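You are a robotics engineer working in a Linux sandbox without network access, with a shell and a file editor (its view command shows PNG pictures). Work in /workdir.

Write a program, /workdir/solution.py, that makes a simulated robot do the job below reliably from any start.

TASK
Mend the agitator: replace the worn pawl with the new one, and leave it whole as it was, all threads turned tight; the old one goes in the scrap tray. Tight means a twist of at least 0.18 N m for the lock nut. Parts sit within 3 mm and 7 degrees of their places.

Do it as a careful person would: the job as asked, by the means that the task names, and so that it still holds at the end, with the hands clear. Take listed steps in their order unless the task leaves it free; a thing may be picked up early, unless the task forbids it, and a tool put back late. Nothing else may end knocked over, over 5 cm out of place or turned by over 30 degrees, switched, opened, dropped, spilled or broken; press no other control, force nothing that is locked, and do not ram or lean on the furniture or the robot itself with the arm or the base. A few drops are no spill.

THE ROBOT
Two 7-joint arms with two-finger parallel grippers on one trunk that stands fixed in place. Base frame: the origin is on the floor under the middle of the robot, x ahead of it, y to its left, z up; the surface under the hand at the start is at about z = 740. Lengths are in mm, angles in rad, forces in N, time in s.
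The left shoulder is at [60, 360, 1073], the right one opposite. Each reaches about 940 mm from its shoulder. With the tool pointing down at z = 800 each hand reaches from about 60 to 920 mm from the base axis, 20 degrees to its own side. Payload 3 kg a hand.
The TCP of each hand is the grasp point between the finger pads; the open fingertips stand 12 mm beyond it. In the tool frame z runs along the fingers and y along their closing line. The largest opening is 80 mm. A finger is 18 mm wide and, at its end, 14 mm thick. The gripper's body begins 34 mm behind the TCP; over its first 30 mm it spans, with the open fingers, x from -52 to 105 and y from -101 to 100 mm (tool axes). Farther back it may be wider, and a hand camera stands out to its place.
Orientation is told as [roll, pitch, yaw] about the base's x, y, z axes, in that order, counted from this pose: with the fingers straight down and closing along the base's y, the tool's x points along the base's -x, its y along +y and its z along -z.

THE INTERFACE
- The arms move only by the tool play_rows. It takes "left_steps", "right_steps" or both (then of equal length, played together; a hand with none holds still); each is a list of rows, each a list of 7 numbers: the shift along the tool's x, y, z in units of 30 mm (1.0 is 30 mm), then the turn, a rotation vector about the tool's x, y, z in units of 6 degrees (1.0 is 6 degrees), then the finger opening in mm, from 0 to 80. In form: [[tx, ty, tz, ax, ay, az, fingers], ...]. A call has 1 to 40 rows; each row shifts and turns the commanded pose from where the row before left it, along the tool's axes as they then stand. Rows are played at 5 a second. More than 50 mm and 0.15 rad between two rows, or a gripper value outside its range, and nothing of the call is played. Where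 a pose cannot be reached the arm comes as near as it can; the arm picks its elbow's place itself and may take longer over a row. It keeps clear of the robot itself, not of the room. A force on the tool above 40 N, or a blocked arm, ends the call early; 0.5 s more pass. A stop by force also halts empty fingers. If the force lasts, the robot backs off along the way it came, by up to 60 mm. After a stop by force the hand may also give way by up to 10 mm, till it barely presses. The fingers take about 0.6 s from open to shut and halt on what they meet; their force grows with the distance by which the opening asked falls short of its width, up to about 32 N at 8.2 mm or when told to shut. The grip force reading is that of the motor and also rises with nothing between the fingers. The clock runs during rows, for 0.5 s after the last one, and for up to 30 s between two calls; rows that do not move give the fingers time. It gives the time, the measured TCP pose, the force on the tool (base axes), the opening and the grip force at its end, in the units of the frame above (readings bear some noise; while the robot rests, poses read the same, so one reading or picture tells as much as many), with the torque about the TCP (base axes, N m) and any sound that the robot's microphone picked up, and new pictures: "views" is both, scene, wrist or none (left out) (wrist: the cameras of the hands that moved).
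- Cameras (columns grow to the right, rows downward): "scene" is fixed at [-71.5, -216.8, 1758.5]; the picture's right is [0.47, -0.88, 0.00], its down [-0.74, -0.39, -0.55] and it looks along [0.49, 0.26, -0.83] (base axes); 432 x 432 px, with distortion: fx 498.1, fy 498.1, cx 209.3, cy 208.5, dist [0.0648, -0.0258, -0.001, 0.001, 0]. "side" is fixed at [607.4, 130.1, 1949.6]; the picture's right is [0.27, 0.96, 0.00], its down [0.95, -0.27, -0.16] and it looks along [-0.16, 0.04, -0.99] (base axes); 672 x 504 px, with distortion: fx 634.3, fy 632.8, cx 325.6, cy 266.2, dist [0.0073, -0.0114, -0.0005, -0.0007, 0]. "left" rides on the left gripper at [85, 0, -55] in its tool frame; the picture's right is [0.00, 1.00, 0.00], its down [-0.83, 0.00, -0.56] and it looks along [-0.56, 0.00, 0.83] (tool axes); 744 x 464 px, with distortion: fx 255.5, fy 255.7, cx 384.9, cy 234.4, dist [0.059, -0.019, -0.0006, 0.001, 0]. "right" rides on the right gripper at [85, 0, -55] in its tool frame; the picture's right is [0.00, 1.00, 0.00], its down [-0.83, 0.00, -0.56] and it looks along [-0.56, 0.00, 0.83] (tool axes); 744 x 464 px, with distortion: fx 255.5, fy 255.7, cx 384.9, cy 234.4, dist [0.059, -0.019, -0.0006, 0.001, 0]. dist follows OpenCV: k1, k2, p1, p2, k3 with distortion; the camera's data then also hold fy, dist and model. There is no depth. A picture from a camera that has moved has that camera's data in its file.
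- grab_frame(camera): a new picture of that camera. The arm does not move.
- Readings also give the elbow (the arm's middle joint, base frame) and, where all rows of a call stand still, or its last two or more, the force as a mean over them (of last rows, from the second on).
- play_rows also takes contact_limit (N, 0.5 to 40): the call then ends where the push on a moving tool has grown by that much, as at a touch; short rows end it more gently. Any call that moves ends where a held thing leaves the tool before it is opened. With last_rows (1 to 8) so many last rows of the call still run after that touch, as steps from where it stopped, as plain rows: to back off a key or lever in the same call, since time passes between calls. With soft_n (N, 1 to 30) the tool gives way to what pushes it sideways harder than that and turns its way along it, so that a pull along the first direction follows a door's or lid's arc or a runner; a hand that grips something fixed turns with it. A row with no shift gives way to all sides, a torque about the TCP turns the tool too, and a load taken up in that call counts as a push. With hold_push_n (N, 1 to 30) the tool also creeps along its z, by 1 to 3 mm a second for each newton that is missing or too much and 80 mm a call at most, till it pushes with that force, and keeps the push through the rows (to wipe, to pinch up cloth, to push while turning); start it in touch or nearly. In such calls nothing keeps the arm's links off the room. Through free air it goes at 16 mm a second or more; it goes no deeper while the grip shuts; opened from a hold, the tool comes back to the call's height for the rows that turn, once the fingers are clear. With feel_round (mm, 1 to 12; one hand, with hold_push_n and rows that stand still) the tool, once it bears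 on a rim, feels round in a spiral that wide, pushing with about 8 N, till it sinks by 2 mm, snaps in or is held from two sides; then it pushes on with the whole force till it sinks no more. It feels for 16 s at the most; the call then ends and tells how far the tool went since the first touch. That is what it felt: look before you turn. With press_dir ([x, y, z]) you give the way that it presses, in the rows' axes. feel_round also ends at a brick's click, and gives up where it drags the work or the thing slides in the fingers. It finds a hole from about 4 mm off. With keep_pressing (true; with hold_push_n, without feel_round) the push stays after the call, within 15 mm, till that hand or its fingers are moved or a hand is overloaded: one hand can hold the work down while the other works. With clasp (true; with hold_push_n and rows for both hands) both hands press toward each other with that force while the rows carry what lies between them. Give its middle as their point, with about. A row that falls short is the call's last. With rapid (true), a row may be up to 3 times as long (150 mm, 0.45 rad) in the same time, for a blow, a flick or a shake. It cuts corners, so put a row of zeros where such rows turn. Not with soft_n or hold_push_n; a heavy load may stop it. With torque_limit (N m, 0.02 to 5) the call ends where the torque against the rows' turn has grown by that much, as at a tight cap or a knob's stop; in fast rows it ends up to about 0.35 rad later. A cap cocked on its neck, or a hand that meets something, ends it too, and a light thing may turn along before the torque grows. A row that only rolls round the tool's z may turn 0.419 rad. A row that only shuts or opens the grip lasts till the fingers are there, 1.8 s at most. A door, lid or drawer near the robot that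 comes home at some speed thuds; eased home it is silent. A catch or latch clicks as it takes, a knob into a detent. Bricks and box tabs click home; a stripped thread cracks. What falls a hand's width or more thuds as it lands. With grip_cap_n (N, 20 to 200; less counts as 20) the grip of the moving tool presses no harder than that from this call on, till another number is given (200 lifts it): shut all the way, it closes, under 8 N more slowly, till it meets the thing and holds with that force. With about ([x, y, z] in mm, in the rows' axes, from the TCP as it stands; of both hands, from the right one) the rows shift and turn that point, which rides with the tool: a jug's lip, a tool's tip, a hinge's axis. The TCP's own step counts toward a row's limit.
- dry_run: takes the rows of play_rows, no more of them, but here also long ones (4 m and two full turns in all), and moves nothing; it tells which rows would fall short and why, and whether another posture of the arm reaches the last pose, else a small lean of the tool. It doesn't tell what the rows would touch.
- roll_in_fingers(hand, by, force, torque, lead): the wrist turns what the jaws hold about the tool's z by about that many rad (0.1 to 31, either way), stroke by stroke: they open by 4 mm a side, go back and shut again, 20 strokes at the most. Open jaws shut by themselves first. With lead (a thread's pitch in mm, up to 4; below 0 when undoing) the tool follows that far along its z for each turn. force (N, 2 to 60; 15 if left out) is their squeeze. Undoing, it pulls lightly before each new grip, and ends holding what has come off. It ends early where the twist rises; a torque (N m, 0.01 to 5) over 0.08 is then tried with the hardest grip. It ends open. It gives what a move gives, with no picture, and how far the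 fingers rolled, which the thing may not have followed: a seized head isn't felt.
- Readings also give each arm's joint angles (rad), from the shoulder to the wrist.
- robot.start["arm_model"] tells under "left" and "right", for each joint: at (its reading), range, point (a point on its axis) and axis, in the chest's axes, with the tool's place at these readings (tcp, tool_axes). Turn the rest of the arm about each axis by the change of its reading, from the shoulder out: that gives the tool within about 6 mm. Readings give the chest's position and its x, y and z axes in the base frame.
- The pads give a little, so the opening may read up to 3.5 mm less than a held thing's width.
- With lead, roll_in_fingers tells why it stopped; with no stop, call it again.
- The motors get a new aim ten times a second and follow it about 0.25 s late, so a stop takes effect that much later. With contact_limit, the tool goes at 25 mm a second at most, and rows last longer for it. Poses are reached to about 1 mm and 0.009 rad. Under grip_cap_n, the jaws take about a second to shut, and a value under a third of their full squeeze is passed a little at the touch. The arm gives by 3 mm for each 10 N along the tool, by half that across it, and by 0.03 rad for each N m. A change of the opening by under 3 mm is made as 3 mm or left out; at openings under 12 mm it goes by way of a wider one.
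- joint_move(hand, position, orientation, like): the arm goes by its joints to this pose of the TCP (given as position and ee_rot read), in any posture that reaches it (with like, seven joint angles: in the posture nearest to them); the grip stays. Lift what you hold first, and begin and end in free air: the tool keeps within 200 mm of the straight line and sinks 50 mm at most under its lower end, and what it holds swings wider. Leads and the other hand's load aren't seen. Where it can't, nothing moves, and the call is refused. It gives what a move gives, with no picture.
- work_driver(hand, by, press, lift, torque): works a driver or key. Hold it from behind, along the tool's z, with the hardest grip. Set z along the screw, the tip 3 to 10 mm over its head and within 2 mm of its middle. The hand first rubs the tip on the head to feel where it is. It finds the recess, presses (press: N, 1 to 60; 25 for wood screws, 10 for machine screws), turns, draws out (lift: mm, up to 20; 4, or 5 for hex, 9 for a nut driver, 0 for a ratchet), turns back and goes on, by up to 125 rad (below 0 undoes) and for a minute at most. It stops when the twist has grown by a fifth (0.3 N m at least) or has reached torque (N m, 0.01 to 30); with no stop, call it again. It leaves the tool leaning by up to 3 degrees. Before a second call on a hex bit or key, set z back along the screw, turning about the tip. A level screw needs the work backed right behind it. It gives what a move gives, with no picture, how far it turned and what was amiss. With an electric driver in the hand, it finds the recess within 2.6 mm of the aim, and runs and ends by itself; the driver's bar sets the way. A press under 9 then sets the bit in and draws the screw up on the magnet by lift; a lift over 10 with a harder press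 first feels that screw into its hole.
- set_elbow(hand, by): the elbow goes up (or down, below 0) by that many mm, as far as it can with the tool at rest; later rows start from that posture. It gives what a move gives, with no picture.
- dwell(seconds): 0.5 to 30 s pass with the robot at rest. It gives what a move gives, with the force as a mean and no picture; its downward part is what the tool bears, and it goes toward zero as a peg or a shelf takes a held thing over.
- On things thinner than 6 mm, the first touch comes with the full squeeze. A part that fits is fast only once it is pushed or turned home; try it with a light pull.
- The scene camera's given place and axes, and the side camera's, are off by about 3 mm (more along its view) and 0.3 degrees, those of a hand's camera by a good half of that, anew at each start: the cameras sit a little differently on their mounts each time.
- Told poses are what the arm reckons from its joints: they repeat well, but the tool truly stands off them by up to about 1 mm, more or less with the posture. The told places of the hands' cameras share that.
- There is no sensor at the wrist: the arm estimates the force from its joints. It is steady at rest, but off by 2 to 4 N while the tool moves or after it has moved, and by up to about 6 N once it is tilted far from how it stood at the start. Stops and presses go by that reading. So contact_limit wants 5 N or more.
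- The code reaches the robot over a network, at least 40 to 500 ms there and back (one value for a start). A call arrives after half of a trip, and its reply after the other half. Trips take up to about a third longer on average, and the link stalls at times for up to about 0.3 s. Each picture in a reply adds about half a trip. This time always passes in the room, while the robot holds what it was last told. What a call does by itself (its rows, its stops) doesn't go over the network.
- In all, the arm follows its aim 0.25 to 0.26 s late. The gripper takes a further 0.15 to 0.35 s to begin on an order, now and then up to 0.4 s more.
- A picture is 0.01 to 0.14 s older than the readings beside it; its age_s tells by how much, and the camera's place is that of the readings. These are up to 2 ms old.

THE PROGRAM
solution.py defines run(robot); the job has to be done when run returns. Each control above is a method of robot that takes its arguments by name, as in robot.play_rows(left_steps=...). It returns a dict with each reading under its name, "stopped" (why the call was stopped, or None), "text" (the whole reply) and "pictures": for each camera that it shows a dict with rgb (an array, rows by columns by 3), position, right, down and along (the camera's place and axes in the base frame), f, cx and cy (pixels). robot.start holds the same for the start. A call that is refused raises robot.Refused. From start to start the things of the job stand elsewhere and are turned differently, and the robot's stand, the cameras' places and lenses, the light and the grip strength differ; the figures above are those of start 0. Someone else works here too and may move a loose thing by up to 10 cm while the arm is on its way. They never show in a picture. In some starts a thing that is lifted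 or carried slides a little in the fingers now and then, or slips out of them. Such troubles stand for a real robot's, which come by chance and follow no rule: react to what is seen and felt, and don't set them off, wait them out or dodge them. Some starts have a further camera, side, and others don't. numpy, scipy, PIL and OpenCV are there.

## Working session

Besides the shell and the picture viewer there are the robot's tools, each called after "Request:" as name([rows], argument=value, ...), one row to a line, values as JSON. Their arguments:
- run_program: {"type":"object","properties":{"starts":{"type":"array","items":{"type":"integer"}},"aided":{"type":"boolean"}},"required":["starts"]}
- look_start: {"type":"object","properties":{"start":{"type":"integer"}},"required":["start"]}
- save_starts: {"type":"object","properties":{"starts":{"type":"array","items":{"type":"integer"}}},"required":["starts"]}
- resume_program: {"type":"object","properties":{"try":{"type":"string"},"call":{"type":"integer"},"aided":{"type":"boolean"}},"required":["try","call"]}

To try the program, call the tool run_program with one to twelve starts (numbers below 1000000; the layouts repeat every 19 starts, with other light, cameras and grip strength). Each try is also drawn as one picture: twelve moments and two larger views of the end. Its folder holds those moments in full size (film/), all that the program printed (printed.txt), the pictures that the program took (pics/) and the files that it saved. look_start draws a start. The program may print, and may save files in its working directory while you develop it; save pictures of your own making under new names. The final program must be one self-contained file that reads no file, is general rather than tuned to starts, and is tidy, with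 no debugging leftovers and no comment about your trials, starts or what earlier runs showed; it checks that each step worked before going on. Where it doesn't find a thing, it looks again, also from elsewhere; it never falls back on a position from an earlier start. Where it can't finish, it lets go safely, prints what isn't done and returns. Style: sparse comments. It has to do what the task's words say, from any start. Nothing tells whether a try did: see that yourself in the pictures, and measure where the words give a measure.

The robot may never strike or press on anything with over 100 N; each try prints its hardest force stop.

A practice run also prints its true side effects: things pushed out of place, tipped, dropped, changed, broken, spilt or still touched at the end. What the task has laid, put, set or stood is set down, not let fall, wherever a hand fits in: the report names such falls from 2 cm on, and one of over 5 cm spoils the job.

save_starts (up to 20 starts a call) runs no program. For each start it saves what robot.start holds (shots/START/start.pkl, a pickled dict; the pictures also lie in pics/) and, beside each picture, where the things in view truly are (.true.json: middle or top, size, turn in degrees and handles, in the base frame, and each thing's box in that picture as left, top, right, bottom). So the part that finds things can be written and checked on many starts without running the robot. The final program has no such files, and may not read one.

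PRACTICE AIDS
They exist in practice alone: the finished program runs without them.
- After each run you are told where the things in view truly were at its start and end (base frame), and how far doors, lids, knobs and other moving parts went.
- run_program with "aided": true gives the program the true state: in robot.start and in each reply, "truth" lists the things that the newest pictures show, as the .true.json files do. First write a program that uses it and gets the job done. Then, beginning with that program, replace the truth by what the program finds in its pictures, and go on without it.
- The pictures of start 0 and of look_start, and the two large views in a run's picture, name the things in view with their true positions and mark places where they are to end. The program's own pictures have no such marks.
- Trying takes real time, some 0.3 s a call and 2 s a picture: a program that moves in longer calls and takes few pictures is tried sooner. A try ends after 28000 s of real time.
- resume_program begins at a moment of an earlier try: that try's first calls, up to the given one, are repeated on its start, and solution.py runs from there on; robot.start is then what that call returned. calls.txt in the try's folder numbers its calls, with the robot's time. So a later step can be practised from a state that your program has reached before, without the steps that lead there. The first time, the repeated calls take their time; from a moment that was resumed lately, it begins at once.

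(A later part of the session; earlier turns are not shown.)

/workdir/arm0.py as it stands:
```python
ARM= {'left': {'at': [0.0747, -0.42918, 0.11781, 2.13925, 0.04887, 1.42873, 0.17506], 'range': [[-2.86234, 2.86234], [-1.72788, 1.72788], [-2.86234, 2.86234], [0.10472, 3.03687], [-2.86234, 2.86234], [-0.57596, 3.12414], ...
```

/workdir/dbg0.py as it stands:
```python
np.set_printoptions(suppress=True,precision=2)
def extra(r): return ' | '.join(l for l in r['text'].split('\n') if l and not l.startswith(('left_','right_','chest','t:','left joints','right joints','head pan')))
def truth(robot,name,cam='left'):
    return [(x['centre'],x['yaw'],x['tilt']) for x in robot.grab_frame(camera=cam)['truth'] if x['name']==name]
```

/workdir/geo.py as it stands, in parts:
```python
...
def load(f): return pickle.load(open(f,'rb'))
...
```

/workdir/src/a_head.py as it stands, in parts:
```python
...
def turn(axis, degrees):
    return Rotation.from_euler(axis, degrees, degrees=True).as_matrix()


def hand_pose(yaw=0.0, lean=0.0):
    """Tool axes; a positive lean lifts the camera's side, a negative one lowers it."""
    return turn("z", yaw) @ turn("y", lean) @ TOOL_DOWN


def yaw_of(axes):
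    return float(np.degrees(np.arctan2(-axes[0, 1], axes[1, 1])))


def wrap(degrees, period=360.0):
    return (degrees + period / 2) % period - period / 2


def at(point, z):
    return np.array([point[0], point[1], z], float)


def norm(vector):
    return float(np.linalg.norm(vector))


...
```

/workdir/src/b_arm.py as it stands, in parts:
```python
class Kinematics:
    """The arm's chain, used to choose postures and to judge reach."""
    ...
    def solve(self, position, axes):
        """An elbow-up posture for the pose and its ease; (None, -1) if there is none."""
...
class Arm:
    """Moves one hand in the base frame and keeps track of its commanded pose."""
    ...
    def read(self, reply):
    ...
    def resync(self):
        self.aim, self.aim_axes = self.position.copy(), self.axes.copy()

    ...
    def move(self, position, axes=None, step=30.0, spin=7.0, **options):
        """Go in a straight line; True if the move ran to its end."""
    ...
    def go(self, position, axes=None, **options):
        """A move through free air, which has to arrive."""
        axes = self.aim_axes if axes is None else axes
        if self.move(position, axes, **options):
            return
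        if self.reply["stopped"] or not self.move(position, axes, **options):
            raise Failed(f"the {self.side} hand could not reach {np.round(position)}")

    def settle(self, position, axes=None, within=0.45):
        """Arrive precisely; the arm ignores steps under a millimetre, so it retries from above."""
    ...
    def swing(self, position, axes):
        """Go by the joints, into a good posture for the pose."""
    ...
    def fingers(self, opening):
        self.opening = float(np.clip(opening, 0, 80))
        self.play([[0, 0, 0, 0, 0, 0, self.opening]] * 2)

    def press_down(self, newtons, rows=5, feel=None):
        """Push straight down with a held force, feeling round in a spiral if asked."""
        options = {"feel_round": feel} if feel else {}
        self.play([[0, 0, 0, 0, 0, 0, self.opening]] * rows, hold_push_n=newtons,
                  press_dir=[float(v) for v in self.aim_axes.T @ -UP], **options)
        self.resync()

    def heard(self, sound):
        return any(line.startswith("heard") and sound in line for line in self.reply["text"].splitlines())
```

```bash
cd /workdir; cat > aided.py <<'E'
import pickle
LOG=open('log.txt','w')
def log(*a): print(*a,file=LOG,flush=True)
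class Job:
    def __init__(s,robot):
        s.robot=robot; s.L=Arm(robot,'left'); s.R=Arm(robot,'right'); s.T={}; s.n=0; s.note(robot.start,'start')
    def note(s,r,tag):
        if not r.get('truth'): log('   NO TRUTH',tag)
        for t in r.get('truth') or []:
            if 'centre' not in t or t['name']=='ratchet pawl': continue
            k=(t['centre'],t['yaw'],t['tilt'])
            if s.T.get(t['name'])!=k: log('   truth',tag,t['name'],*k)
            s.T[t['name']]=k
    def snap(s,tag,arm=None):
        arm=arm or s.L
        r=s.robot.grab_frame(camera=arm.side); pic=dict(r['pictures'][arm.side]); s.note(r,tag)
        pic['png']=cv2.imencode('.png',pic.pop('rgb'))[1]
        pickle.dump(dict(pic=pic,p=arm.position,R=arm.axes,truth=dict(s.T),w=arm.width),open(f'{tag}.pkl','wb'))
    def st(s,tag,arm=None):
        a=arm or s.L
        log(tag,'t',a.reply['t'],a.position-at(s.A,0),'F',a.force,'M',a.moment,'w',a.width,'q',a.joints,extra(a.reply)[:200])
    def pos(s,n): return np.array(s.T[n][0])
    def set_down(s,xy,z,axes,opening,tag,arm=None,top=1000):
        L=arm or s.L
        L.go(at(xy,L.aim[2]),axes); L.go(at(xy,z+20)); s.snap(tag+'_carried',L)
        L.move(at(xy,z-6),step=2,contact_limit=5); s.st(tag+' set',L); L.fingers(opening); L.go(at(xy,z+50)); s.snap(tag+'_down',L); L.go(at(xy,top))
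    def pick(s,name,tag,z,top,opening,axes,off=np.zeros(3)):
        L=s.L; L.opening=opening
        for k in range(3):
            p=s.pos(name)
            L.go(at(p,1000),axes); ahead=-axes[:,0]*[1,1,0]; 
            if abs(axes[2,2])>.99:
                L.go(at(p+70*ahead,top+45)); s.snap(tag+'_over')
            L.go(at(p+off,top+35)); s.snap(tag+'_near')
            if norm(s.pos(name)-p)<3: break
            log('MOVED',name)
        L.settle(at(p+off,z+8)); L.move(at(p+off,z),step=3,contact_limit=6); L.fingers(0); s.st(tag+' grip'); s.snap(tag+'_regrip')
    def insert(s,tag,xy,zc,zs,axes,push=8):
        L=s.L
        L.go(at(L.aim,max(zc+25,L.aim[2]))); L.go(at(xy,L.aim[2]),axes); L.settle(at(xy,zc+10)); s.snap(tag+'_above')
        L.move(at(xy,zs-3),step=2,contact_limit=6); s.st(tag+' in')
        if L.position[2]>zs+1.5:
            L.press_down(push,feel=3); s.st(tag+' feel')
            if L.position[2]>zs+1.5: L.move(at(L.aim,zs-3),step=2,contact_limit=6); s.st(tag+' in2')
        s.snap(tag+'_seated')
    def run(s):
        L,R,robot=s.L,s.R,s.robot; V=hand_pose()
        A=s.A=at(s.pos('softener cap'),0)
        R.go((380,-520,1150),V)
        L.go(at(A,1060),V)
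        for y in (90,0,-90,-179):
            L.go(at(A,1030),hand_pose(y)); s.snap(f'survey{y}')
        L.go(at(A,1030),hand_pose(-90)); L.go(at(A,1030),V); s.st('surveyed')
        sx=min(0,660-A[0])
        # new pawl
        stage=A+[0,200,0]
        for k in range(3):
            p=s.pos('new pawl'); py=s.T['new pawl'][1]
            opts=[]
            for j in range(4):
                y=wrap(py+90*j+180); y2=wrap(90*j)
                for lean in (0,-20,20):
                    e=min(L.chain.solve(at(p,760),hand_pose(y,lean))[1],L.chain.solve(at(stage,760),hand_pose(y2,lean))[1],.3)
                    cam=p+hand_pose(y)[:,0]*100
                    opts.append((e-abs(lean)*.005-abs(y)*.0003-abs(y2)*.0003-(norm((cam-A)[:2])<100),j,y,y2,lean))
            e,j,y,y2,lean=max(opts); log('pawl plan',max(opts))
            G=hand_pose(y,lean); L.opening=45
            L.go(at(L.aim,1050)); L.swing(at(p+(L.chain.shoulder-p)*.05,1050),G); L.go(at(p,900))
            try: L.go(at(p-G[:,0]*55,800)); s.snap('pawl_over')
            except Failed: pass
            L.go(at(p,795)); s.snap('pawl_near')
            if norm(s.pos('new pawl')-p)<3: break
            log('MOVED pawl')
        zg=755+abs(lean)*.15
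        L.settle(at(p,zg+10)); L.move(at(p,zg),step=3,contact_limit=6); L.fingers(0); s.st('pawl grip'); s.snap('pawl_grip')
        L.go(at(p,900)); s.snap('pawl_up'); L.go(at(p+(L.chain.shoulder-p)*.05,1050)); L.swing(at(stage,1050),hand_pose(y2,lean)); s.set_down(stage,zg,None,45,'pawl',top=1050)
        L.opening=80; L.swing(at(A,1050),V)
        # cap
        s.snap('cap_before'); A=s.A=at(s.pos('softener cap'),0)
        L.settle(at(A,995)); L.go(at(A,965),step=10); L.fingers(0); s.snap('cap_grip')
        for i in range(8):
            L.move(at(A,965+3*i+3),step=1.5); s.st('pull')
            if L.heard('pop'): break
        L.go(at(A,1030),step=10); s.snap('cap_up')
        s.set_down(A+[-40+sx,520,0],784,V,80,'cap')
        # nut
        L.go(at(A+[70,0,0],1000)); s.snap('nut_on_over'); L.go(at(A,975)); s.snap('nut_on_near'); L.opening=50
        L.settle(at(A,953)); L.go(at(A,943),step=5); L.fingers(0); s.snap('nut_grip')
        for k in range(6):
            L.read(robot.roll_in_fingers(hand='left',by=-20,force=30,lead=-1.25,**({'torque':1.0} if k==0 else {}))); s.st('undo')
            if L.width<35: break
        L.resync(); L.fingers(0); zn=L.position[2]
        L.go(at(A,985),hand_pose(yaw_of(L.axes)),step=3); L.go(at(A,1000),V); s.snap('nut_up')
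        s.set_down(A+[-150+sx*.3,440,0],753,V,60,'nut')
        # auger
        L.opening=80; L.go(at(A+[70,0,0],1000)); s.snap('auger_on_over'); L.go(at(A,975)); s.snap('auger_on_near')
        L.settle(at(A,940)); L.go(at(A,923),step=5); L.fingers(0); s.snap('auger_grip')
        L.go(at(A,1060),step=8); s.snap('auger_up')
        s.set_down(A+[0+sx*.3,380,0],826,V,80,'auger')
        # retainer
        L.opening=45; L.go(at(A+[70,0,0],1000)); s.snap('ret_on_over')
        spot=A+[-130+(60 if A[0]<520 else 0),265,0]
        opts=[(min(L.chain.solve(at(q,z),hand_pose(y,43))[1] for q,z in ((A,888),(A,1000),(spot,761),(spot,1000))),y) for y in (0,-180,-160,-200,-20,20)]
        log('ret',opts); y=max(opts)[1]; B=hand_pose(y,43); zb=B[:,2]*[1,1,0]/np.sin(np.radians(43)); off=-2.4*zb
        L.go(at(A,1060)); L.swing(at(A-40*zb,1040),B); L.go(at(A+off,985)); s.snap('ret_on_top'); L.go(at(A-45*zb,985)); L.go(at(A-45*zb,900)); L.go(at(A+off,896),step=10); s.snap('ret_on_near')
        L.settle(at(A+off,892)); L.move(at(A+off,888.5),step=2,contact_limit=6); L.fingers(0); s.st('ret grip'); s.snap('ret_grip')
        L.go(at(A+off,995),step=5); s.snap('ret_up')
        s.set_down(spot,761.5,B,45,'ret',top=1040)
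        # worn pawl
        C=hand_pose(0,-35); P=A+[-28.5,0,0]; L.opening=36
        L.swing(at(A,1050),V); L.go(at(A+[55,0,0],985)); s.snap('pockets_over'); L.go(at(A+[-60,0,0],1000)); L.go(at(A+[-60,0,0],940),C); L.go(at(P,900)); s.snap('worn_near')
        L.settle(at(P,880)); L.move(at(P,872),step=2,contact_limit=6); L.fingers(0); s.st('worn grip'); s.snap('worn_grip')
        L.go(at(P,890),step=2); s.snap('worn_up'); L.go(at(A+[-70,0,0],930)); L.go(at(A+[-70,0,0],1020),V)
        tray=s.pos('scrap tray')
        if min(L.chain.solve(at(tray,z),V)[1] for z in (770,1020))>.15:
            L.go(at(tray,1020)); L.go(at(tray,850)); s.snap('tray_over'); tray=s.pos('scrap tray')
            s.set_down(tray,766,V,36,'worn',top=1020)
        else:
            s.set_down(A+[-150,-150,0],762,V,36,'worn',top=1020)
        # new pawl in
        p=s.pos('new pawl'); L.swing(at(p,1020),V); L.opening=40; L.go(at(p+[55,0,0],800)); s.snap('staged_over'); p=s.pos('new pawl'); py=wrap(s.T['new pawl'][1]+180)
        G=hand_pose(py,-35); L.go(at(p,850)); L.go(at(p,850),G); g=p-2.5*turn('z',py)[:,0]
        L.go(at(g,790)); s.snap('staged_near'); L.settle(at(g,770)); L.move(at(g,762),step=2,contact_limit=6); L.fingers(0); s.st('new grip'); s.snap('new_grip')
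        L.go(at(g,930)); L.go(at(A+[-70,100,0],930),C); L.go(at(A+[-70,0,0],930)); L.go(at(P,900))
        s.insert('new',P,877,872,C,10); L.fingers(36); L.go(at(P,900),step=5); s.snap('new_done'); L.go(at(A+[-70,0,0],930)); L.go(at(A+[-70,0,0],1020),V); L.go(at(A+[55,0,0],1020)); L.go(at(A+[55,0,0],985)); s.snap('pockets_after'); L.go(at(A,1050))
        # retainer back
        L.swing(at(spot,1040),B); s.pick('pawl retainer','ret',761.5,765,45,B,off)
        s.insert('ret',A+off,975,888.5,B); L.fingers(45); L.go(at(A+off,896)); L.go(at(A-45*zb,900),step=10); L.go(at(A-45*zb,1040)); L.swing(at(A,1050),V); s.snap('ret_done')
        s.pick('agitator auger','auger',826,832,80,V); s.insert('auger',A,1039,923,V); L.fingers(80); L.go(at(A,1000)); s.snap('auger_done')
        s.pick('lock nut','nut',754,756,55,V); s.insert('nut',A,967,950.5,V)
        for k in range(6):
            L.read(robot.roll_in_fingers(hand='left',by=25,force=20,lead=1.25,torque=.3)); s.st('do up'); s.snap(f'nut_roll{k}')
            if L.reply['stopped']: break
        L.resync(); L.fingers(60); L.go(at(A,1000),hand_pose(yaw_of(L.axes))); L.go(at(A,1000),V); s.snap('nut_done')
        s.pick('softener cap','cap',784,801,80,V); L.go(at(L.aim,1030)); L.go(at(A,1030)); L.settle(at(A,1005)); s.snap('cap_above')
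        L.move(at(A,960),step=2,contact_limit=6); s.st('cap touch')
        for f in (15,25,30):
            L.press_down(f,10); s.st(f'cap press {f}')
            if L.heard('click'): break
        L.fingers(80); L.go(at(A,1030)); s.snap('cap_done'); L.go(at(A+[-50,200,0],1120))
def run(robot):
    j=Job(robot)
    try: j.run(); print('done')
    except (Failed,robot.Refused) as e:
        import traceback; j.st('FAIL'); log(traceback.format_exc()); print('failed',e)
E
cat src/a_head.py src/b_arm.py dbg0.py aided.py > solution.py
```

```text
(no output)
```

Request:
run_program(starts=[0,2], aided=true)

```text
start 0: the program ran to its end; ended at 433 s after 188 calls; force stops 0; side effects: none; picture: runs/014_start0/film.png
truly, at the start (base frame, mm): new pawl middle [352.0, -161.0, 748.0], turned -77.0 degrees; agitator auger middle [460.0, 110.0, 883.0], turned -90.0 degrees; softener cap middle [460.0, 110.0, 952.0], turned -90.0 degrees; scrap tray top [649.0, -118.0, 744.0], turned -112.0 degrees; scrap tray middle [649.0, -118.0, 754.0], turned -112.0 degrees
truly, at the end (base frame, mm): new pawl middle [434.0, 110.0, 858.0], turned -180.0 degrees; ratchet pawl middle [460.0, 84.0, 858.0], turned -90.0 degrees; ratchet pawl middle [486.0, 110.0, 858.0], turned 0.0 degrees; ratchet pawl middle [460.0, 136.0, 858.0], turned 90.0 degrees; pawl retainer middle [388.0, 374.0, 750.0], turned -89.0 degrees; agitator auger middle [468.0, 497.0, 786.0], turned -90.0 degrees; lock nut middle [311.0, 551.0, 748.0], turned -91.0 degrees; softener cap middle [419.0, 630.0, 770.0], turned -90.0 degrees; worn pawl middle [652.0, -119.0, 750.0], turned -180.0 degrees; scrap tray top [649.0, -119.0, 744.0], turned -112.0 degrees; agitator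 base middle [460.0, 110.0, 847.0], turned -90.0 degrees; scrap tray middle [649.0, -119.0, 754.0], turned -112.0 degrees; leaflet middle [740.0, 348.0, 873.0], turned -98.0 degrees
failed the left hand could not reach [ 390.  110. 1020.]

start 2: the program ran to its end; ended at 345 s after 109 calls; force stops 0; side effects: none; picture: runs/014_start2/film.png
truly, at the start (base frame, mm): new pawl middle [460.0, 172.0, 748.0], turned -27.0 degrees; agitator auger middle [660.0, 260.0, 883.0], turned -90.0 degrees; softener cap middle [660.0, 260.0, 952.0], turned -90.0 degrees; scrap tray top [684.0, 23.0, 744.0], turned -17.0 degrees; scrap tray middle [684.0, 23.0, 754.0], turned -17.0 degrees
truly, at the end (base frame, mm): new pawl middle [660.0, 459.0, 748.0], turned 180.0 degrees; ratchet pawl middle [660.0, 234.0, 858.0], turned -90.0 degrees; ratchet pawl middle [686.0, 260.0, 858.0], turned 0.0 degrees; ratchet pawl middle [660.0, 286.0, 858.0], turned 90.0 degrees; pawl retainer middle [660.0, 260.0, 877.0], turned -90.0 degrees; agitator auger middle [660.0, 640.0, 786.0], turned -90.0 degrees; lock nut middle [511.0, 699.0, 748.0], turned -91.0 degrees; softener cap middle [620.0, 778.0, 770.0], turned -91.0 degrees; worn pawl middle [634.0, 260.0, 858.0], turned -180.0 degrees; scrap tray top [684.0, 23.0, 744.0], turned -17.0 degrees; agitator base middle [660.0, 260.0, 847.0], turned -90.0 degrees; scrap tray middle [684.0, 23.0, 754.0], turned -17.0 degrees
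failed the left arm has no posture for [ 698.  274. 1040.]
```

```bash
cd /workdir; cut -c1-230 runs/014_start0/log.txt | tr -s ' '| grep -v "^ *File\|^ *[~^]" | sed 's/stopped in row.*//' ; grep -h "^ret \[\|plan" runs/014_start2/log.txt
```

```text
 truth start new pawl [352.0, -161.0, 748.0] -77.0 0
 truth start agitator auger [460.0, 110.0, 883.0] -90.0 0
 truth start softener cap [460.0, 110.0, 952.0] -90.0 0
 truth start scrap tray [649.0, -118.0, 754.0] -112.0 0
 truth survey90 agitator base [460.0, 110.0, 847.0] -90.0 0
 truth survey90 leaflet [740.0, 348.0, 873.0] -98.0 0
surveyed t 25.1 [ 0.1 0.6 1030.6] F [-1.1 0. 0.8] M [0. 0.11 0.02] w 80.0 q [ 0.2 -0.19 0.35 2.38 0.08 0.94 0.5 ] 
pawl plan (0.2691, 3, 13.0, -90.0, 0)
pawl grip t 37.7 [-108.2 -271. 755. ] F [-0.7 -0.1 1.4] M [-0.11 -0.11 0.12] w 11.2 q [ 1.04 0.68 0.01 2. -0.02 0.46 1.3 ] 
 truth pawl_grip new pawl [352.0, -161.0, 749.0] -77.0 0
 truth pawl_up new pawl [352.0, -161.0, 894.0] -77.0 0
 truth pawl_carried new pawl [460.0, 308.0, 769.0] 180.0 0
pawl set t 53.1 [ -0.8 199.5 755.4] F [-0.3 -0.3 -0.2] M [-0.07 0.05 0.08] w 11.2 q [ 0.13 0.38 -0.01 2.66 -0.02 0.11 -1.43] 
 truth pawl_down new pawl [459.0, 308.0, 748.0] 180.0 0
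pull t 68.0 [ 0.3 0.9 965.3] F [ 1.9 3.1 -3.4] M [ 0.16 0.02 -0.01] w 57.4 q [ 0.53 -0.07 0.03 2.46 0. 0.76 0.56] 
pull t 69.1 [ -0.3 -0.7 972.9] F [0.6 0.6 0. ] M [-0.06 0.05 -0.05] w 57.4 q [ 0.53 -0.09 0.03 2.45 0.01 0.77 0.55] heard: pop
 truth cap_up lock nut [460.0, 110.0, 937.0] -90.0 0
 truth cap_up softener cap [459.0, 110.0, 1017.0] -90.0 0
 truth cap_carried softener cap [420.0, 631.0, 791.0] -90.0 0
cap set t 80.5 [-40.7 520.8 783.8] F [0.2 0.6 0.9] M [-0.11 0.06 0.18] w 57.6 q [-0.04 0.42 -0.5 2.5 0.65 0.33 -1.11] 
 truth cap_down softener cap [419.0, 630.0, 770.0] -90.0 0
undo t 158.5 [ 0.2 0.2 945.8] F [-1.4 0.4 1.2] M [-0.17 -0.03 -0.01] w 45.3 q [ 0.36 -0.03 0.2 2.46 0.01 0.71 1.61] fingers rolled: -13.614 | strokes: 5
undo t 233.2 [ 0.5 1. 948.2] F [-0.8 -0.2 0.2] M [-0.03 0.09 0.17] w 45.3 q [ 0.27 -0.04 0.28 2.47 0.03 0.7 1.58] fingers rolled: -15.708 | strokes: 6
undo t 278.1 [ 1. 1. 954.1] F [ 1.2 -0.5 -0.5] M [0.09 0.25 0.1 ] w 29.2 q [ 0.26 -0.05 0.3 2.46 0.02 0.72 1.59] fingers rolled: -9.425 | strokes: 4 | stopped: it has come off its thread and is still held
 truth nut_up lock nut [459.0, 110.0, 994.0] -91.0 1
 truth nut_carried lock nut [311.0, 551.0, 768.0] -91.0 1
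nut set t 293.7 [-148.3 441. 752.9] F [-0.7 -0.2 1.3] M [-0.06 -0.04 0.09] w 29.2 q [-0.52 0.33 0.09 2.83 0.92 -0.04 -1.36] 
 truth nut_down lock nut [311.0, 551.0, 748.0] -91.0 0
 truth auger_grip agitator auger [460.0, 109.0, 883.0] -90.0 0
 truth auger_up pawl retainer [460.0, 110.0, 877.0] -90.0 0
 truth auger_up agitator auger [459.0, 110.0, 1020.0] -90.0 0
 truth auger_up worn pawl [434.0, 110.0, 858.0] -180.0 0
 truth auger_carried agitator auger [460.0, 489.0, 806.0] -90.0 0
auger set t 322.3 [ 1. 379.1 825.8] F [-1.5 -0.8 0.8] M [0.04 0.02 0.11] w 55.6 q [ 0.14 0.18 -0.4 2.65 0.22 0.33 -0.47] 
 truth auger_down agitator auger [462.0, 489.0, 786.0] -90.0 0
ret [(0.6606295148623764, 0), (-1.0, -180), (-1.0, -160), (-1.0, -200), (0.6368469796776774, -20), (0.6466118764706765, 20)]
ret grip t 342.1 [ 2.8 0.1 888.3] F [0.6 0.5 1.6] M [-0.28 -0.05 -0.02] w 21.1 q [0.4 0.44 0.04 1.95 0.28 1.45 0.3 ] 
 truth ret_grip pawl retainer [460.0, 109.0, 877.0] -89.0 0
 truth ret_up pawl retainer [459.0, 110.0, 984.0] -89.0 0
 truth ret_carried pawl retainer [387.0, 375.0, 770.0] -89.0 0
 truth ret_carried agitator auger [468.0, 496.0, 786.0] -89.0 0
ret set t 354.0 [-70.4 265.4 773.4] F [-0.4 -0.9 1.9] M [ 0.12 0.02 -0.02] w 21.1 q [ 0.11 0.44 -0.14 2.39 0.04 1.06 -0.06] 
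 truth ret_down pawl retainer [388.0, 374.0, 750.0] -89.0 0
 truth ret_down agitator auger [468.0, 497.0, 786.0] -90.0 0
worn grip t 376.1 [-28.2 -0.1 871.8] F [-1. 0.4 0.5] M [-0.07 0.01 0.07] w 21.1 q [-1.1 -0.61 1.71 2.76 -0.76 -0.27 1.57] 
 truth worn_up worn pawl [433.0, 109.0, 877.0] -180.0 0
 truth tray_over worn pawl [643.0, -119.0, 838.0] -180.0 35
 truth worn_carried worn pawl [643.0, -119.0, 774.0] -180.0 35
worn set t 391.9 [ 189.1 -228. 766.1] F [-1.3 -0.6 -0.5] M [-0.01 0.02 0.11] w 21.1 q [ 0.59 1.09 0.14 1.15 -0.15 0.91 0.75] 
 truth worn_down worn pawl [652.0, -119.0, 750.0] -180.0 90
 truth worn_down scrap tray [649.0, -119.0, 754.0] -112.0 0
new grip t 415.9 [ -3.5 197.9 762.6] F [ 0.2 -0.3 1.7] M [0.11 0.21 0.27] w 21.1 q [ 1.62 0.95 -1.01 2.62 2.66 0.56 -1.66] 
 truth new_grip new pawl [459.0, 308.0, 749.0] -180.0 0
 truth new_above new pawl [434.0, 110.0, 873.0] -180.0 0
new in t 426.5 [-28.4 -0.3 872.6] F [-0.7 0.7 2. ] M [-0.07 0.18 0.21] w 21.1 q [ 1.92 0.55 -0.96 2.43 2.25 -0.13 -1.17] 
 truth new_seated new pawl [434.0, 110.0, 859.0] -180.0 0
 truth new_done new pawl [434.0, 110.0, 858.0] -180.0 0
FAIL t 433.0 [-70. 0.6 965.7] F [-0.2 0.4 1.3] M [-0.13 0.14 0.04] w 36.1 q [ 1.74 0.13 -0.95 2.26 2.87 -0.57 -2.12] left hand out of reach, approached as far as the arm can: row 1 (row 1: joint 5, 6 at its end (1 is at 
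Traceback (most recent call last):
<run_path>.Failed: the left hand could not reach [ 390. 110. 1020.]

pawl plan (0.2541, 3, 63.0, -90.0, 0)
ret [(0.49854096231152867, 0), (-1.0, -180), (-1.0, -160), (0.0, -200), (0.5040876240709548, -20), (0.6699434279796712, 20)]
```

```bash
cd /workdir; cat > ease.py <<'E'
exec(open('src/a_head.py').read()+open('src/b_arm.py').read())
import pickle,time
d=pickle.load(open('shots/0/start.pkl','rb'))
K={s:Kinematics(d,s) for s in ('left','right')}
np.set_printoptions(precision=2,suppress=True)
As=[(460,110),(510,160),(560,110),(560,160),(610,160),(610,210),(610,260),(660,110),(660,160),(660,210),(660,260),(660,310),(760,110),(760,210)]
t=time.time()
for A in As:
    A=np.array([*A,0.]); o=f'{A[:2]}'
    for s in K:
        k=K[s]; e=lambda p,R:k.solve(p,R)[1]
        o+=f' | {s} vert {min(e(at(A,z),hand_pose()) for z in (923,1060)):.2f} pawl {e(at(A+[-28,0,0],872),hand_pose(0,-35)):.2f} {e(at(A+[-70,0,0],930),hand_pose(0,-35)):.2f} ret '
        o+=' '.join(f'{min(e(at(A,z),hand_pose(y,43)) for z in (888,1000)):.1f}' for y in (90,45,0,-45,-90,-135,-180,135))
    print(o)
print(time.time()-t)
E
python3 ease.py
```

```text
[460. 110.] | left vert 0.55 pawl -1.00 0.12 ret 0.5 0.8 1.1 1.1 0.9 0.6 0.4 -1.0 | right vert 1.09 pawl 0.45 0.32 ret 0.7 0.4 0.9 1.0 0.0 0.1 0.9 1.2
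[510. 160.] | left vert 0.62 pawl -1.00 0.13 ret 0.6 0.9 1.2 1.2 0.9 0.6 0.4 0.0 | right vert 1.01 pawl 0.67 0.56 ret -1.0 -1.0 -1.0 0.9 0.0 0.3 1.1 1.0
[560. 110.] | left vert 0.86 pawl 0.35 0.23 ret 0.8 1.1 1.0 0.9 1.2 0.8 0.6 -1.0 | right vert 1.02 pawl 0.46 0.42 ret -1.0 -1.0 -1.0 1.0 0.6 0.3 1.0 1.0
[560. 160.] | left vert 0.78 pawl 0.24 0.20 ret 0.7 1.1 1.1 1.1 1.1 0.7 0.6 0.0 | right vert 0.80 pawl 0.51 0.48 ret -1.0 -1.0 -1.0 0.9 0.6 0.3 1.1 0.8
[610. 160.] | left vert 0.96 pawl 0.32 0.30 ret 0.9 1.1 0.8 0.8 1.2 0.9 0.7 0.0 | right vert 0.51 pawl 0.47 0.46 ret -1.0 -1.0 -1.0 0.5 0.4 0.4 1.0 0.6
[610. 210.] | left vert 0.90 pawl 0.26 0.26 ret 0.9 1.1 0.8 0.9 1.2 0.8 0.1 -1.0 | right vert -1.00 pawl 0.52 0.49 ret -1.0 -1.0 -1.0 0.1 0.4 0.5 0.9 -1.0
[610. 260.] | left vert 0.86 pawl 0.21 0.31 ret 0.9 1.1 0.9 1.0 1.1 0.7 0.1 -1.0 | right vert -1.00 pawl 0.58 0.67 ret -1.0 -1.0 -1.0 -1.0 -1.0 0.6 0.7 -1.0
[660. 110.] | left vert 1.20 pawl 0.46 0.46 ret 0.8 0.9 -1.0 -1.0 0.9 1.1 0.3 0.0 | right vert 0.45 pawl 0.56 0.54 ret -1.0 -1.0 -1.0 0.3 0.5 0.4 1.0 0.7
[660. 160.] | left vert 1.15 pawl 0.39 0.45 ret 0.9 0.9 0.2 0.4 1.0 1.0 0.3 0.0 | right vert -1.00 pawl 0.59 0.56 ret -1.0 -1.0 -1.0 -1.0 0.5 0.5 0.9 0.3
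[660. 210.] | left vert 1.09 pawl 0.33 0.43 ret 0.9 1.0 0.4 0.6 1.1 0.9 0.2 0.0 | right vert -1.00 pawl 0.64 0.60 ret -1.0 -1.0 -1.0 -1.0 0.4 0.4 0.8 -1.0
[660. 260.] | left vert 1.05 pawl 0.29 0.40 ret 1.0 1.0 0.5 0.7 1.1 0.9 0.2 0.0 | right vert -1.00 pawl 0.58 0.77 ret -1.0 -1.0 -1.0 -1.0 0.3 0.5 0.5 -1.0
[660. 310.] | left vert 1.02 pawl 0.26 0.35 ret 1.0 0.9 0.6 0.8 1.2 0.8 0.1 0.0 | right vert -1.00 pawl -1.00 0.43 ret -1.0 -1.0 -1.0 -1.0 -1.0 0.5 -1.0 -1.0
[760. 110.] | left vert 0.64 pawl 0.59 0.76 ret 0.7 -1.0 -1.0 -1.0 -1.0 1.0 0.5 0.0 | right vert -1.00 pawl 0.80 0.78 ret -1.0 -1.0 -1.0 -1.0 0.4 0.4 0.8 -1.0
[760. 210.] | left vert 0.84 pawl 0.49 0.53 ret 0.8 -1.0 -1.0 -1.0 0.6 1.1 0.4 0.0 | right vert -1.00 pawl 0.18 0.61 ret -1.0 -1.0 -1.0 -1.0 -1.0 0.4 -1.0 -1.0
6.161425828933716
```

```bash
cd /workdir; python3 - <<'E'
s=open('aided.py').read()
i=s.index('    def run(s):'); j=s.index('def run(robot)')
body='''    def run(s):
        L,R,robot=s.L,s.R,s.robot; V=hand_pose(); A=s.A=np.array([460.,110,0])
        s.T.update({'pawl retainer':([388,374,750],-89,0),'agitator auger':([468,497,786],-90,0),'lock nut':([311,551,748],-91,0),'softener cap':([419,630,770],-90,0)})
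        L.opening=45; L.move(L.aim+[-10,0,50]); L.swing(at(A,1060),V); L.go(at(A+[55,0,0],985)); s.snap('pockets_after'); L.go(at(A,1050))
        B=hand_pose(-90,43); zb=B[:,2]*[1,1,0]/np.sin(np.radians(43)); off=-2.4*zb
        L.swing(at(s.pos('pawl retainer'),1040),B); s.pick('pawl retainer','ret',761.5,765,45,B,off)
        s.insert('ret',A+off+[1.5,-1,0],975,888.5,B); L.fingers(45); L.go(at(A+off,896)); L.go(at(A-45*zb,900),step=10); L.go(at(A-45*zb,1040)); L.swing(at(A,1050),V); s.snap('ret_done')
        s.pick('agitator auger','auger',826,832,80,V); s.insert('auger',A+[-1.5,1,0],1039,923,V); L.fingers(80); L.go(at(A,1000)); s.snap('auger_done')
        s.pick('lock nut','nut',754,756,55,V); s.insert('nut',A+[1,1,0],967,950.5,V)
        for k in range(6):
            L.read(robot.roll_in_fingers(hand='left',by=25,force=20,lead=1.25,torque=.3)); s.st('do up'); s.snap(f'nut_roll{k}')
            if L.reply['stopped']: break
        L.resync(); L.fingers(60); L.go(at(A,1000),hand_pose(yaw_of(L.axes))); L.go(at(A,1000),V); s.snap('nut_done')
        s.pick('softener cap','cap',784,801,80,V); L.go(at(L.aim,1030)); L.go(at(A,1030)); L.settle(at(A,1005)); s.snap('cap_above')
        L.move(at(A,960),step=2,contact_limit=6); s.st('cap touch')
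        for f in (15,25,30):
            L.press_down(f,10); s.st(f'cap press {f}')
            if L.heard('click'): break
        L.fingers(80); L.go(at(A,1030)); s.snap('cap_done'); L.go(at(A+[-50,200,0],1120))
'''
open('aided2.py','w').write(s[:i]+body+s[j:].replace("j=Job(robot)","robot.start['arm_model']=ARM; j=Job(robot)"))
E
cat src/a_head.py src/b_arm.py dbg0.py arm0.py aided2.py > solution.py
```

```text
(no output)
```

Request:
resume_program(try="014_start0", call=188, aided=true)

```text
start 0: the program ran to its end; ended at 778 s after 112 calls; force stops 0; side effects: none; picture: runs/015_start0/film.png
truly, at the start (base frame, mm): new pawl middle [352.0, -161.0, 748.0], turned -77.0 degrees; agitator auger middle [460.0, 110.0, 883.0], turned -90.0 degrees; softener cap middle [460.0, 110.0, 952.0], turned -90.0 degrees; scrap tray top [649.0, -118.0, 744.0], turned -112.0 degrees; scrap tray middle [649.0, -118.0, 754.0], turned -112.0 degrees
truly, at the end (base frame, mm): new pawl middle [434.0, 110.0, 858.0], turned -180.0 degrees; agitator auger middle [459.0, 110.0, 883.0], turned -89.0 degrees; softener cap middle [460.0, 110.0, 952.0], turned -90.0 degrees; worn pawl middle [652.0, -119.0, 750.0], turned -180.0 degrees; scrap tray top [649.0, -119.0, 744.0], turned -112.0 degrees; agitator base middle [460.0, 110.0, 847.0], turned -90.0 degrees; leaflet middle [740.0, 348.0, 873.0], turned -98.0 degrees
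done
```

```bash
cd /workdir; cat runs/015_start0/log.txt | tr -s ' '| grep -v "^ *File\|^ *[~^]" | sed 's/q \[[^]]*\]//; s/; the commanded pose.*//' | cut -c1-260
```

```text
 truth start new pawl [434.0, 110.0, 858.0] -180.0 0
 truth start agitator auger [468.0, 497.0, 786.0] -90.0 0
 truth start softener cap [419.0, 630.0, 770.0] -90.0 0
 truth start agitator base [460.0, 110.0, 847.0] -90.0 0
 truth start scrap tray [649.0, -119.0, 754.0] -112.0 0
 truth start leaflet [740.0, 348.0, 873.0] -98.0 0
 truth pockets_after worn pawl [652.0, -119.0, 750.0] -180.0 90
ret grip t 452.8 [-71.2 261.6 761.6] F [ 0.3 -0.2 1.2] M [-0.08 0.1 0.02] w 21.1  
 truth ret_above pawl retainer [461.0, 109.0, 974.0] -89.0 0
ret in t 460.5 [ 1.3 -3.2 974.8] F [0.4 0.6 1.3] M [-0.14 0.11 -0.05] w 21.1  stopped in row 7 (left hand): the force on the tool changed by as much as was asked
ret feel t 464.3 [ 1.5 -2.5 948.9] F [ 0.3 -0.1 2.8] M [-0.27 0.16 0.07] w 21.1  the left tool went since the first touch: [0.2, 0.4, -25.5] | stopped in row 5 (left hand): it sank and bears again, or is held from two sides
ret in2 t 471.3 [ 0.8 -2.6 888.6] F [-1.5 2.3 2.5] M [-0.14 0.07 0.06] w 21.1  stopped in row 32 (left hand): the force on the tool changed by as much as was asked
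 truth ret_seated pawl retainer [460.0, 109.0, 877.0] -89.0 0
auger grip t 494.7 [ 7.6 386.6 825.7] F [-2.1 0.2 2.1] M [-0.06 -0.1 0.17] w 55.6  
 truth auger_regrip agitator auger [468.0, 496.0, 786.0] -90.0 0
 truth auger_above agitator auger [459.0, 110.0, 1010.0] -89.0 0
auger in t 512.7 [ -1.3 1.2 963.4] F [0.5 0.7 0.9] M [-0.21 0.09 0.27] w 55.6  stopped in row 6 (left hand): the force on the tool changed by as much as was asked
auger feel t 518.2 [ -0.3 0.7 922.8] F [ 0.4 -0.2 0.2] M [-0.16 0.19 0.04] w 55.6  the left tool went since the first touch: [1.1, -0.3, -40.5] | stopped in row 5 (left hand): it sank and bears again, or is held from two sides
 truth auger_seated agitator auger [459.0, 110.0, 883.0] -89.0 0
nut grip t 535.4 [-148.6 441.4 754.3] F [ 0. -0.3 -0.1] M [-0.01 0.18 0.2 ] w 29.2  
 truth nut_above lock nut [460.0, 110.0, 970.0] -91.0 0
nut in t 546.7 [ 1.3 0.9 961.8] F [-0.2 -0.5 -1.4] M [-0.04 0.03 0.25] w 29.2  stopped in row 9 (left hand): the force on the tool changed by as much as was asked
nut feel t 564.4 [ 0.9 0.8 950.4] F [-1.1 -2.2 5.8] M [0.05 0.05 0.03] w 29.2  the left tool went since the first touch: [0.3, 0.0, -0.3]
 truth nut_seated lock nut [460.0, 110.0, 944.0] -92.0 0
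do up t 631.1 [ 0.7 0.4 947.4] F [ 0.2 -0.9 0.2] M [0.06 0.08 0.08] w 45.4  fingers rolled: 19.548 | strokes: 7
 truth nut_roll0 lock nut [460.0, 110.0, 940.0] -133.0 0
do up t 695.6 [ 0.3 0.7 944. ] F [ 0.4 -0.9 0.4] M [-0.03 0.14 0.02] w 45.3  fingers rolled: 15.708 | strokes: 6
 truth nut_roll1 lock nut [460.0, 110.0, 937.0] 45.0 0
do up t 732.3 [ 0.8 0.2 943.7] F [ 0. -0.4 1. ] M [-0.04 0.07 0.21] w 45.3  fingers rolled: 3.211 | strokes: 4 | stopped: the twist at the wrist rose to the torque asked for
 truth nut_roll2 lock nut [460.0, 110.0, 937.0] -120.0 0
cap grip t 748.1 [-40.8 520.4 784.2] F [-1.5 -0.6 1.9] M [-0.05 -0.03 0.22] w 57.6  
 truth cap_regrip softener cap [419.0, 630.0, 771.0] -90.0 0
 truth cap_above softener cap [459.0, 109.0, 991.0] -90.0 0
cap touch t 763.6 [ -0.2 0.5 967. ] F [-2.1 -1.7 1.3] M [ 0.05 -0.2 0.03] w 57.6  stopped in row 21 (left hand): the force on the tool changed by as much as was asked
cap press 15 t 766.1 [ 0.2 0.3 966.7] F [-4.2 -0.3 14.5] M [ 0.24 -0.02 0.04] w 57.6  
cap press 25 t 768.7 [ 0.5 0.9 965.8] F [-5.7 2.8 24.3] M [0.32 0.01 0.04] w 57.6  heard: snap
cap press 30 t 771.2 [ 0.5 0.9 965.7] F [-7.4 4. 28.9] M [0.33 0. 0.04] w 57.6  
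 truth cap_done softener cap [460.0, 110.0, 952.0] -90.0 0
```

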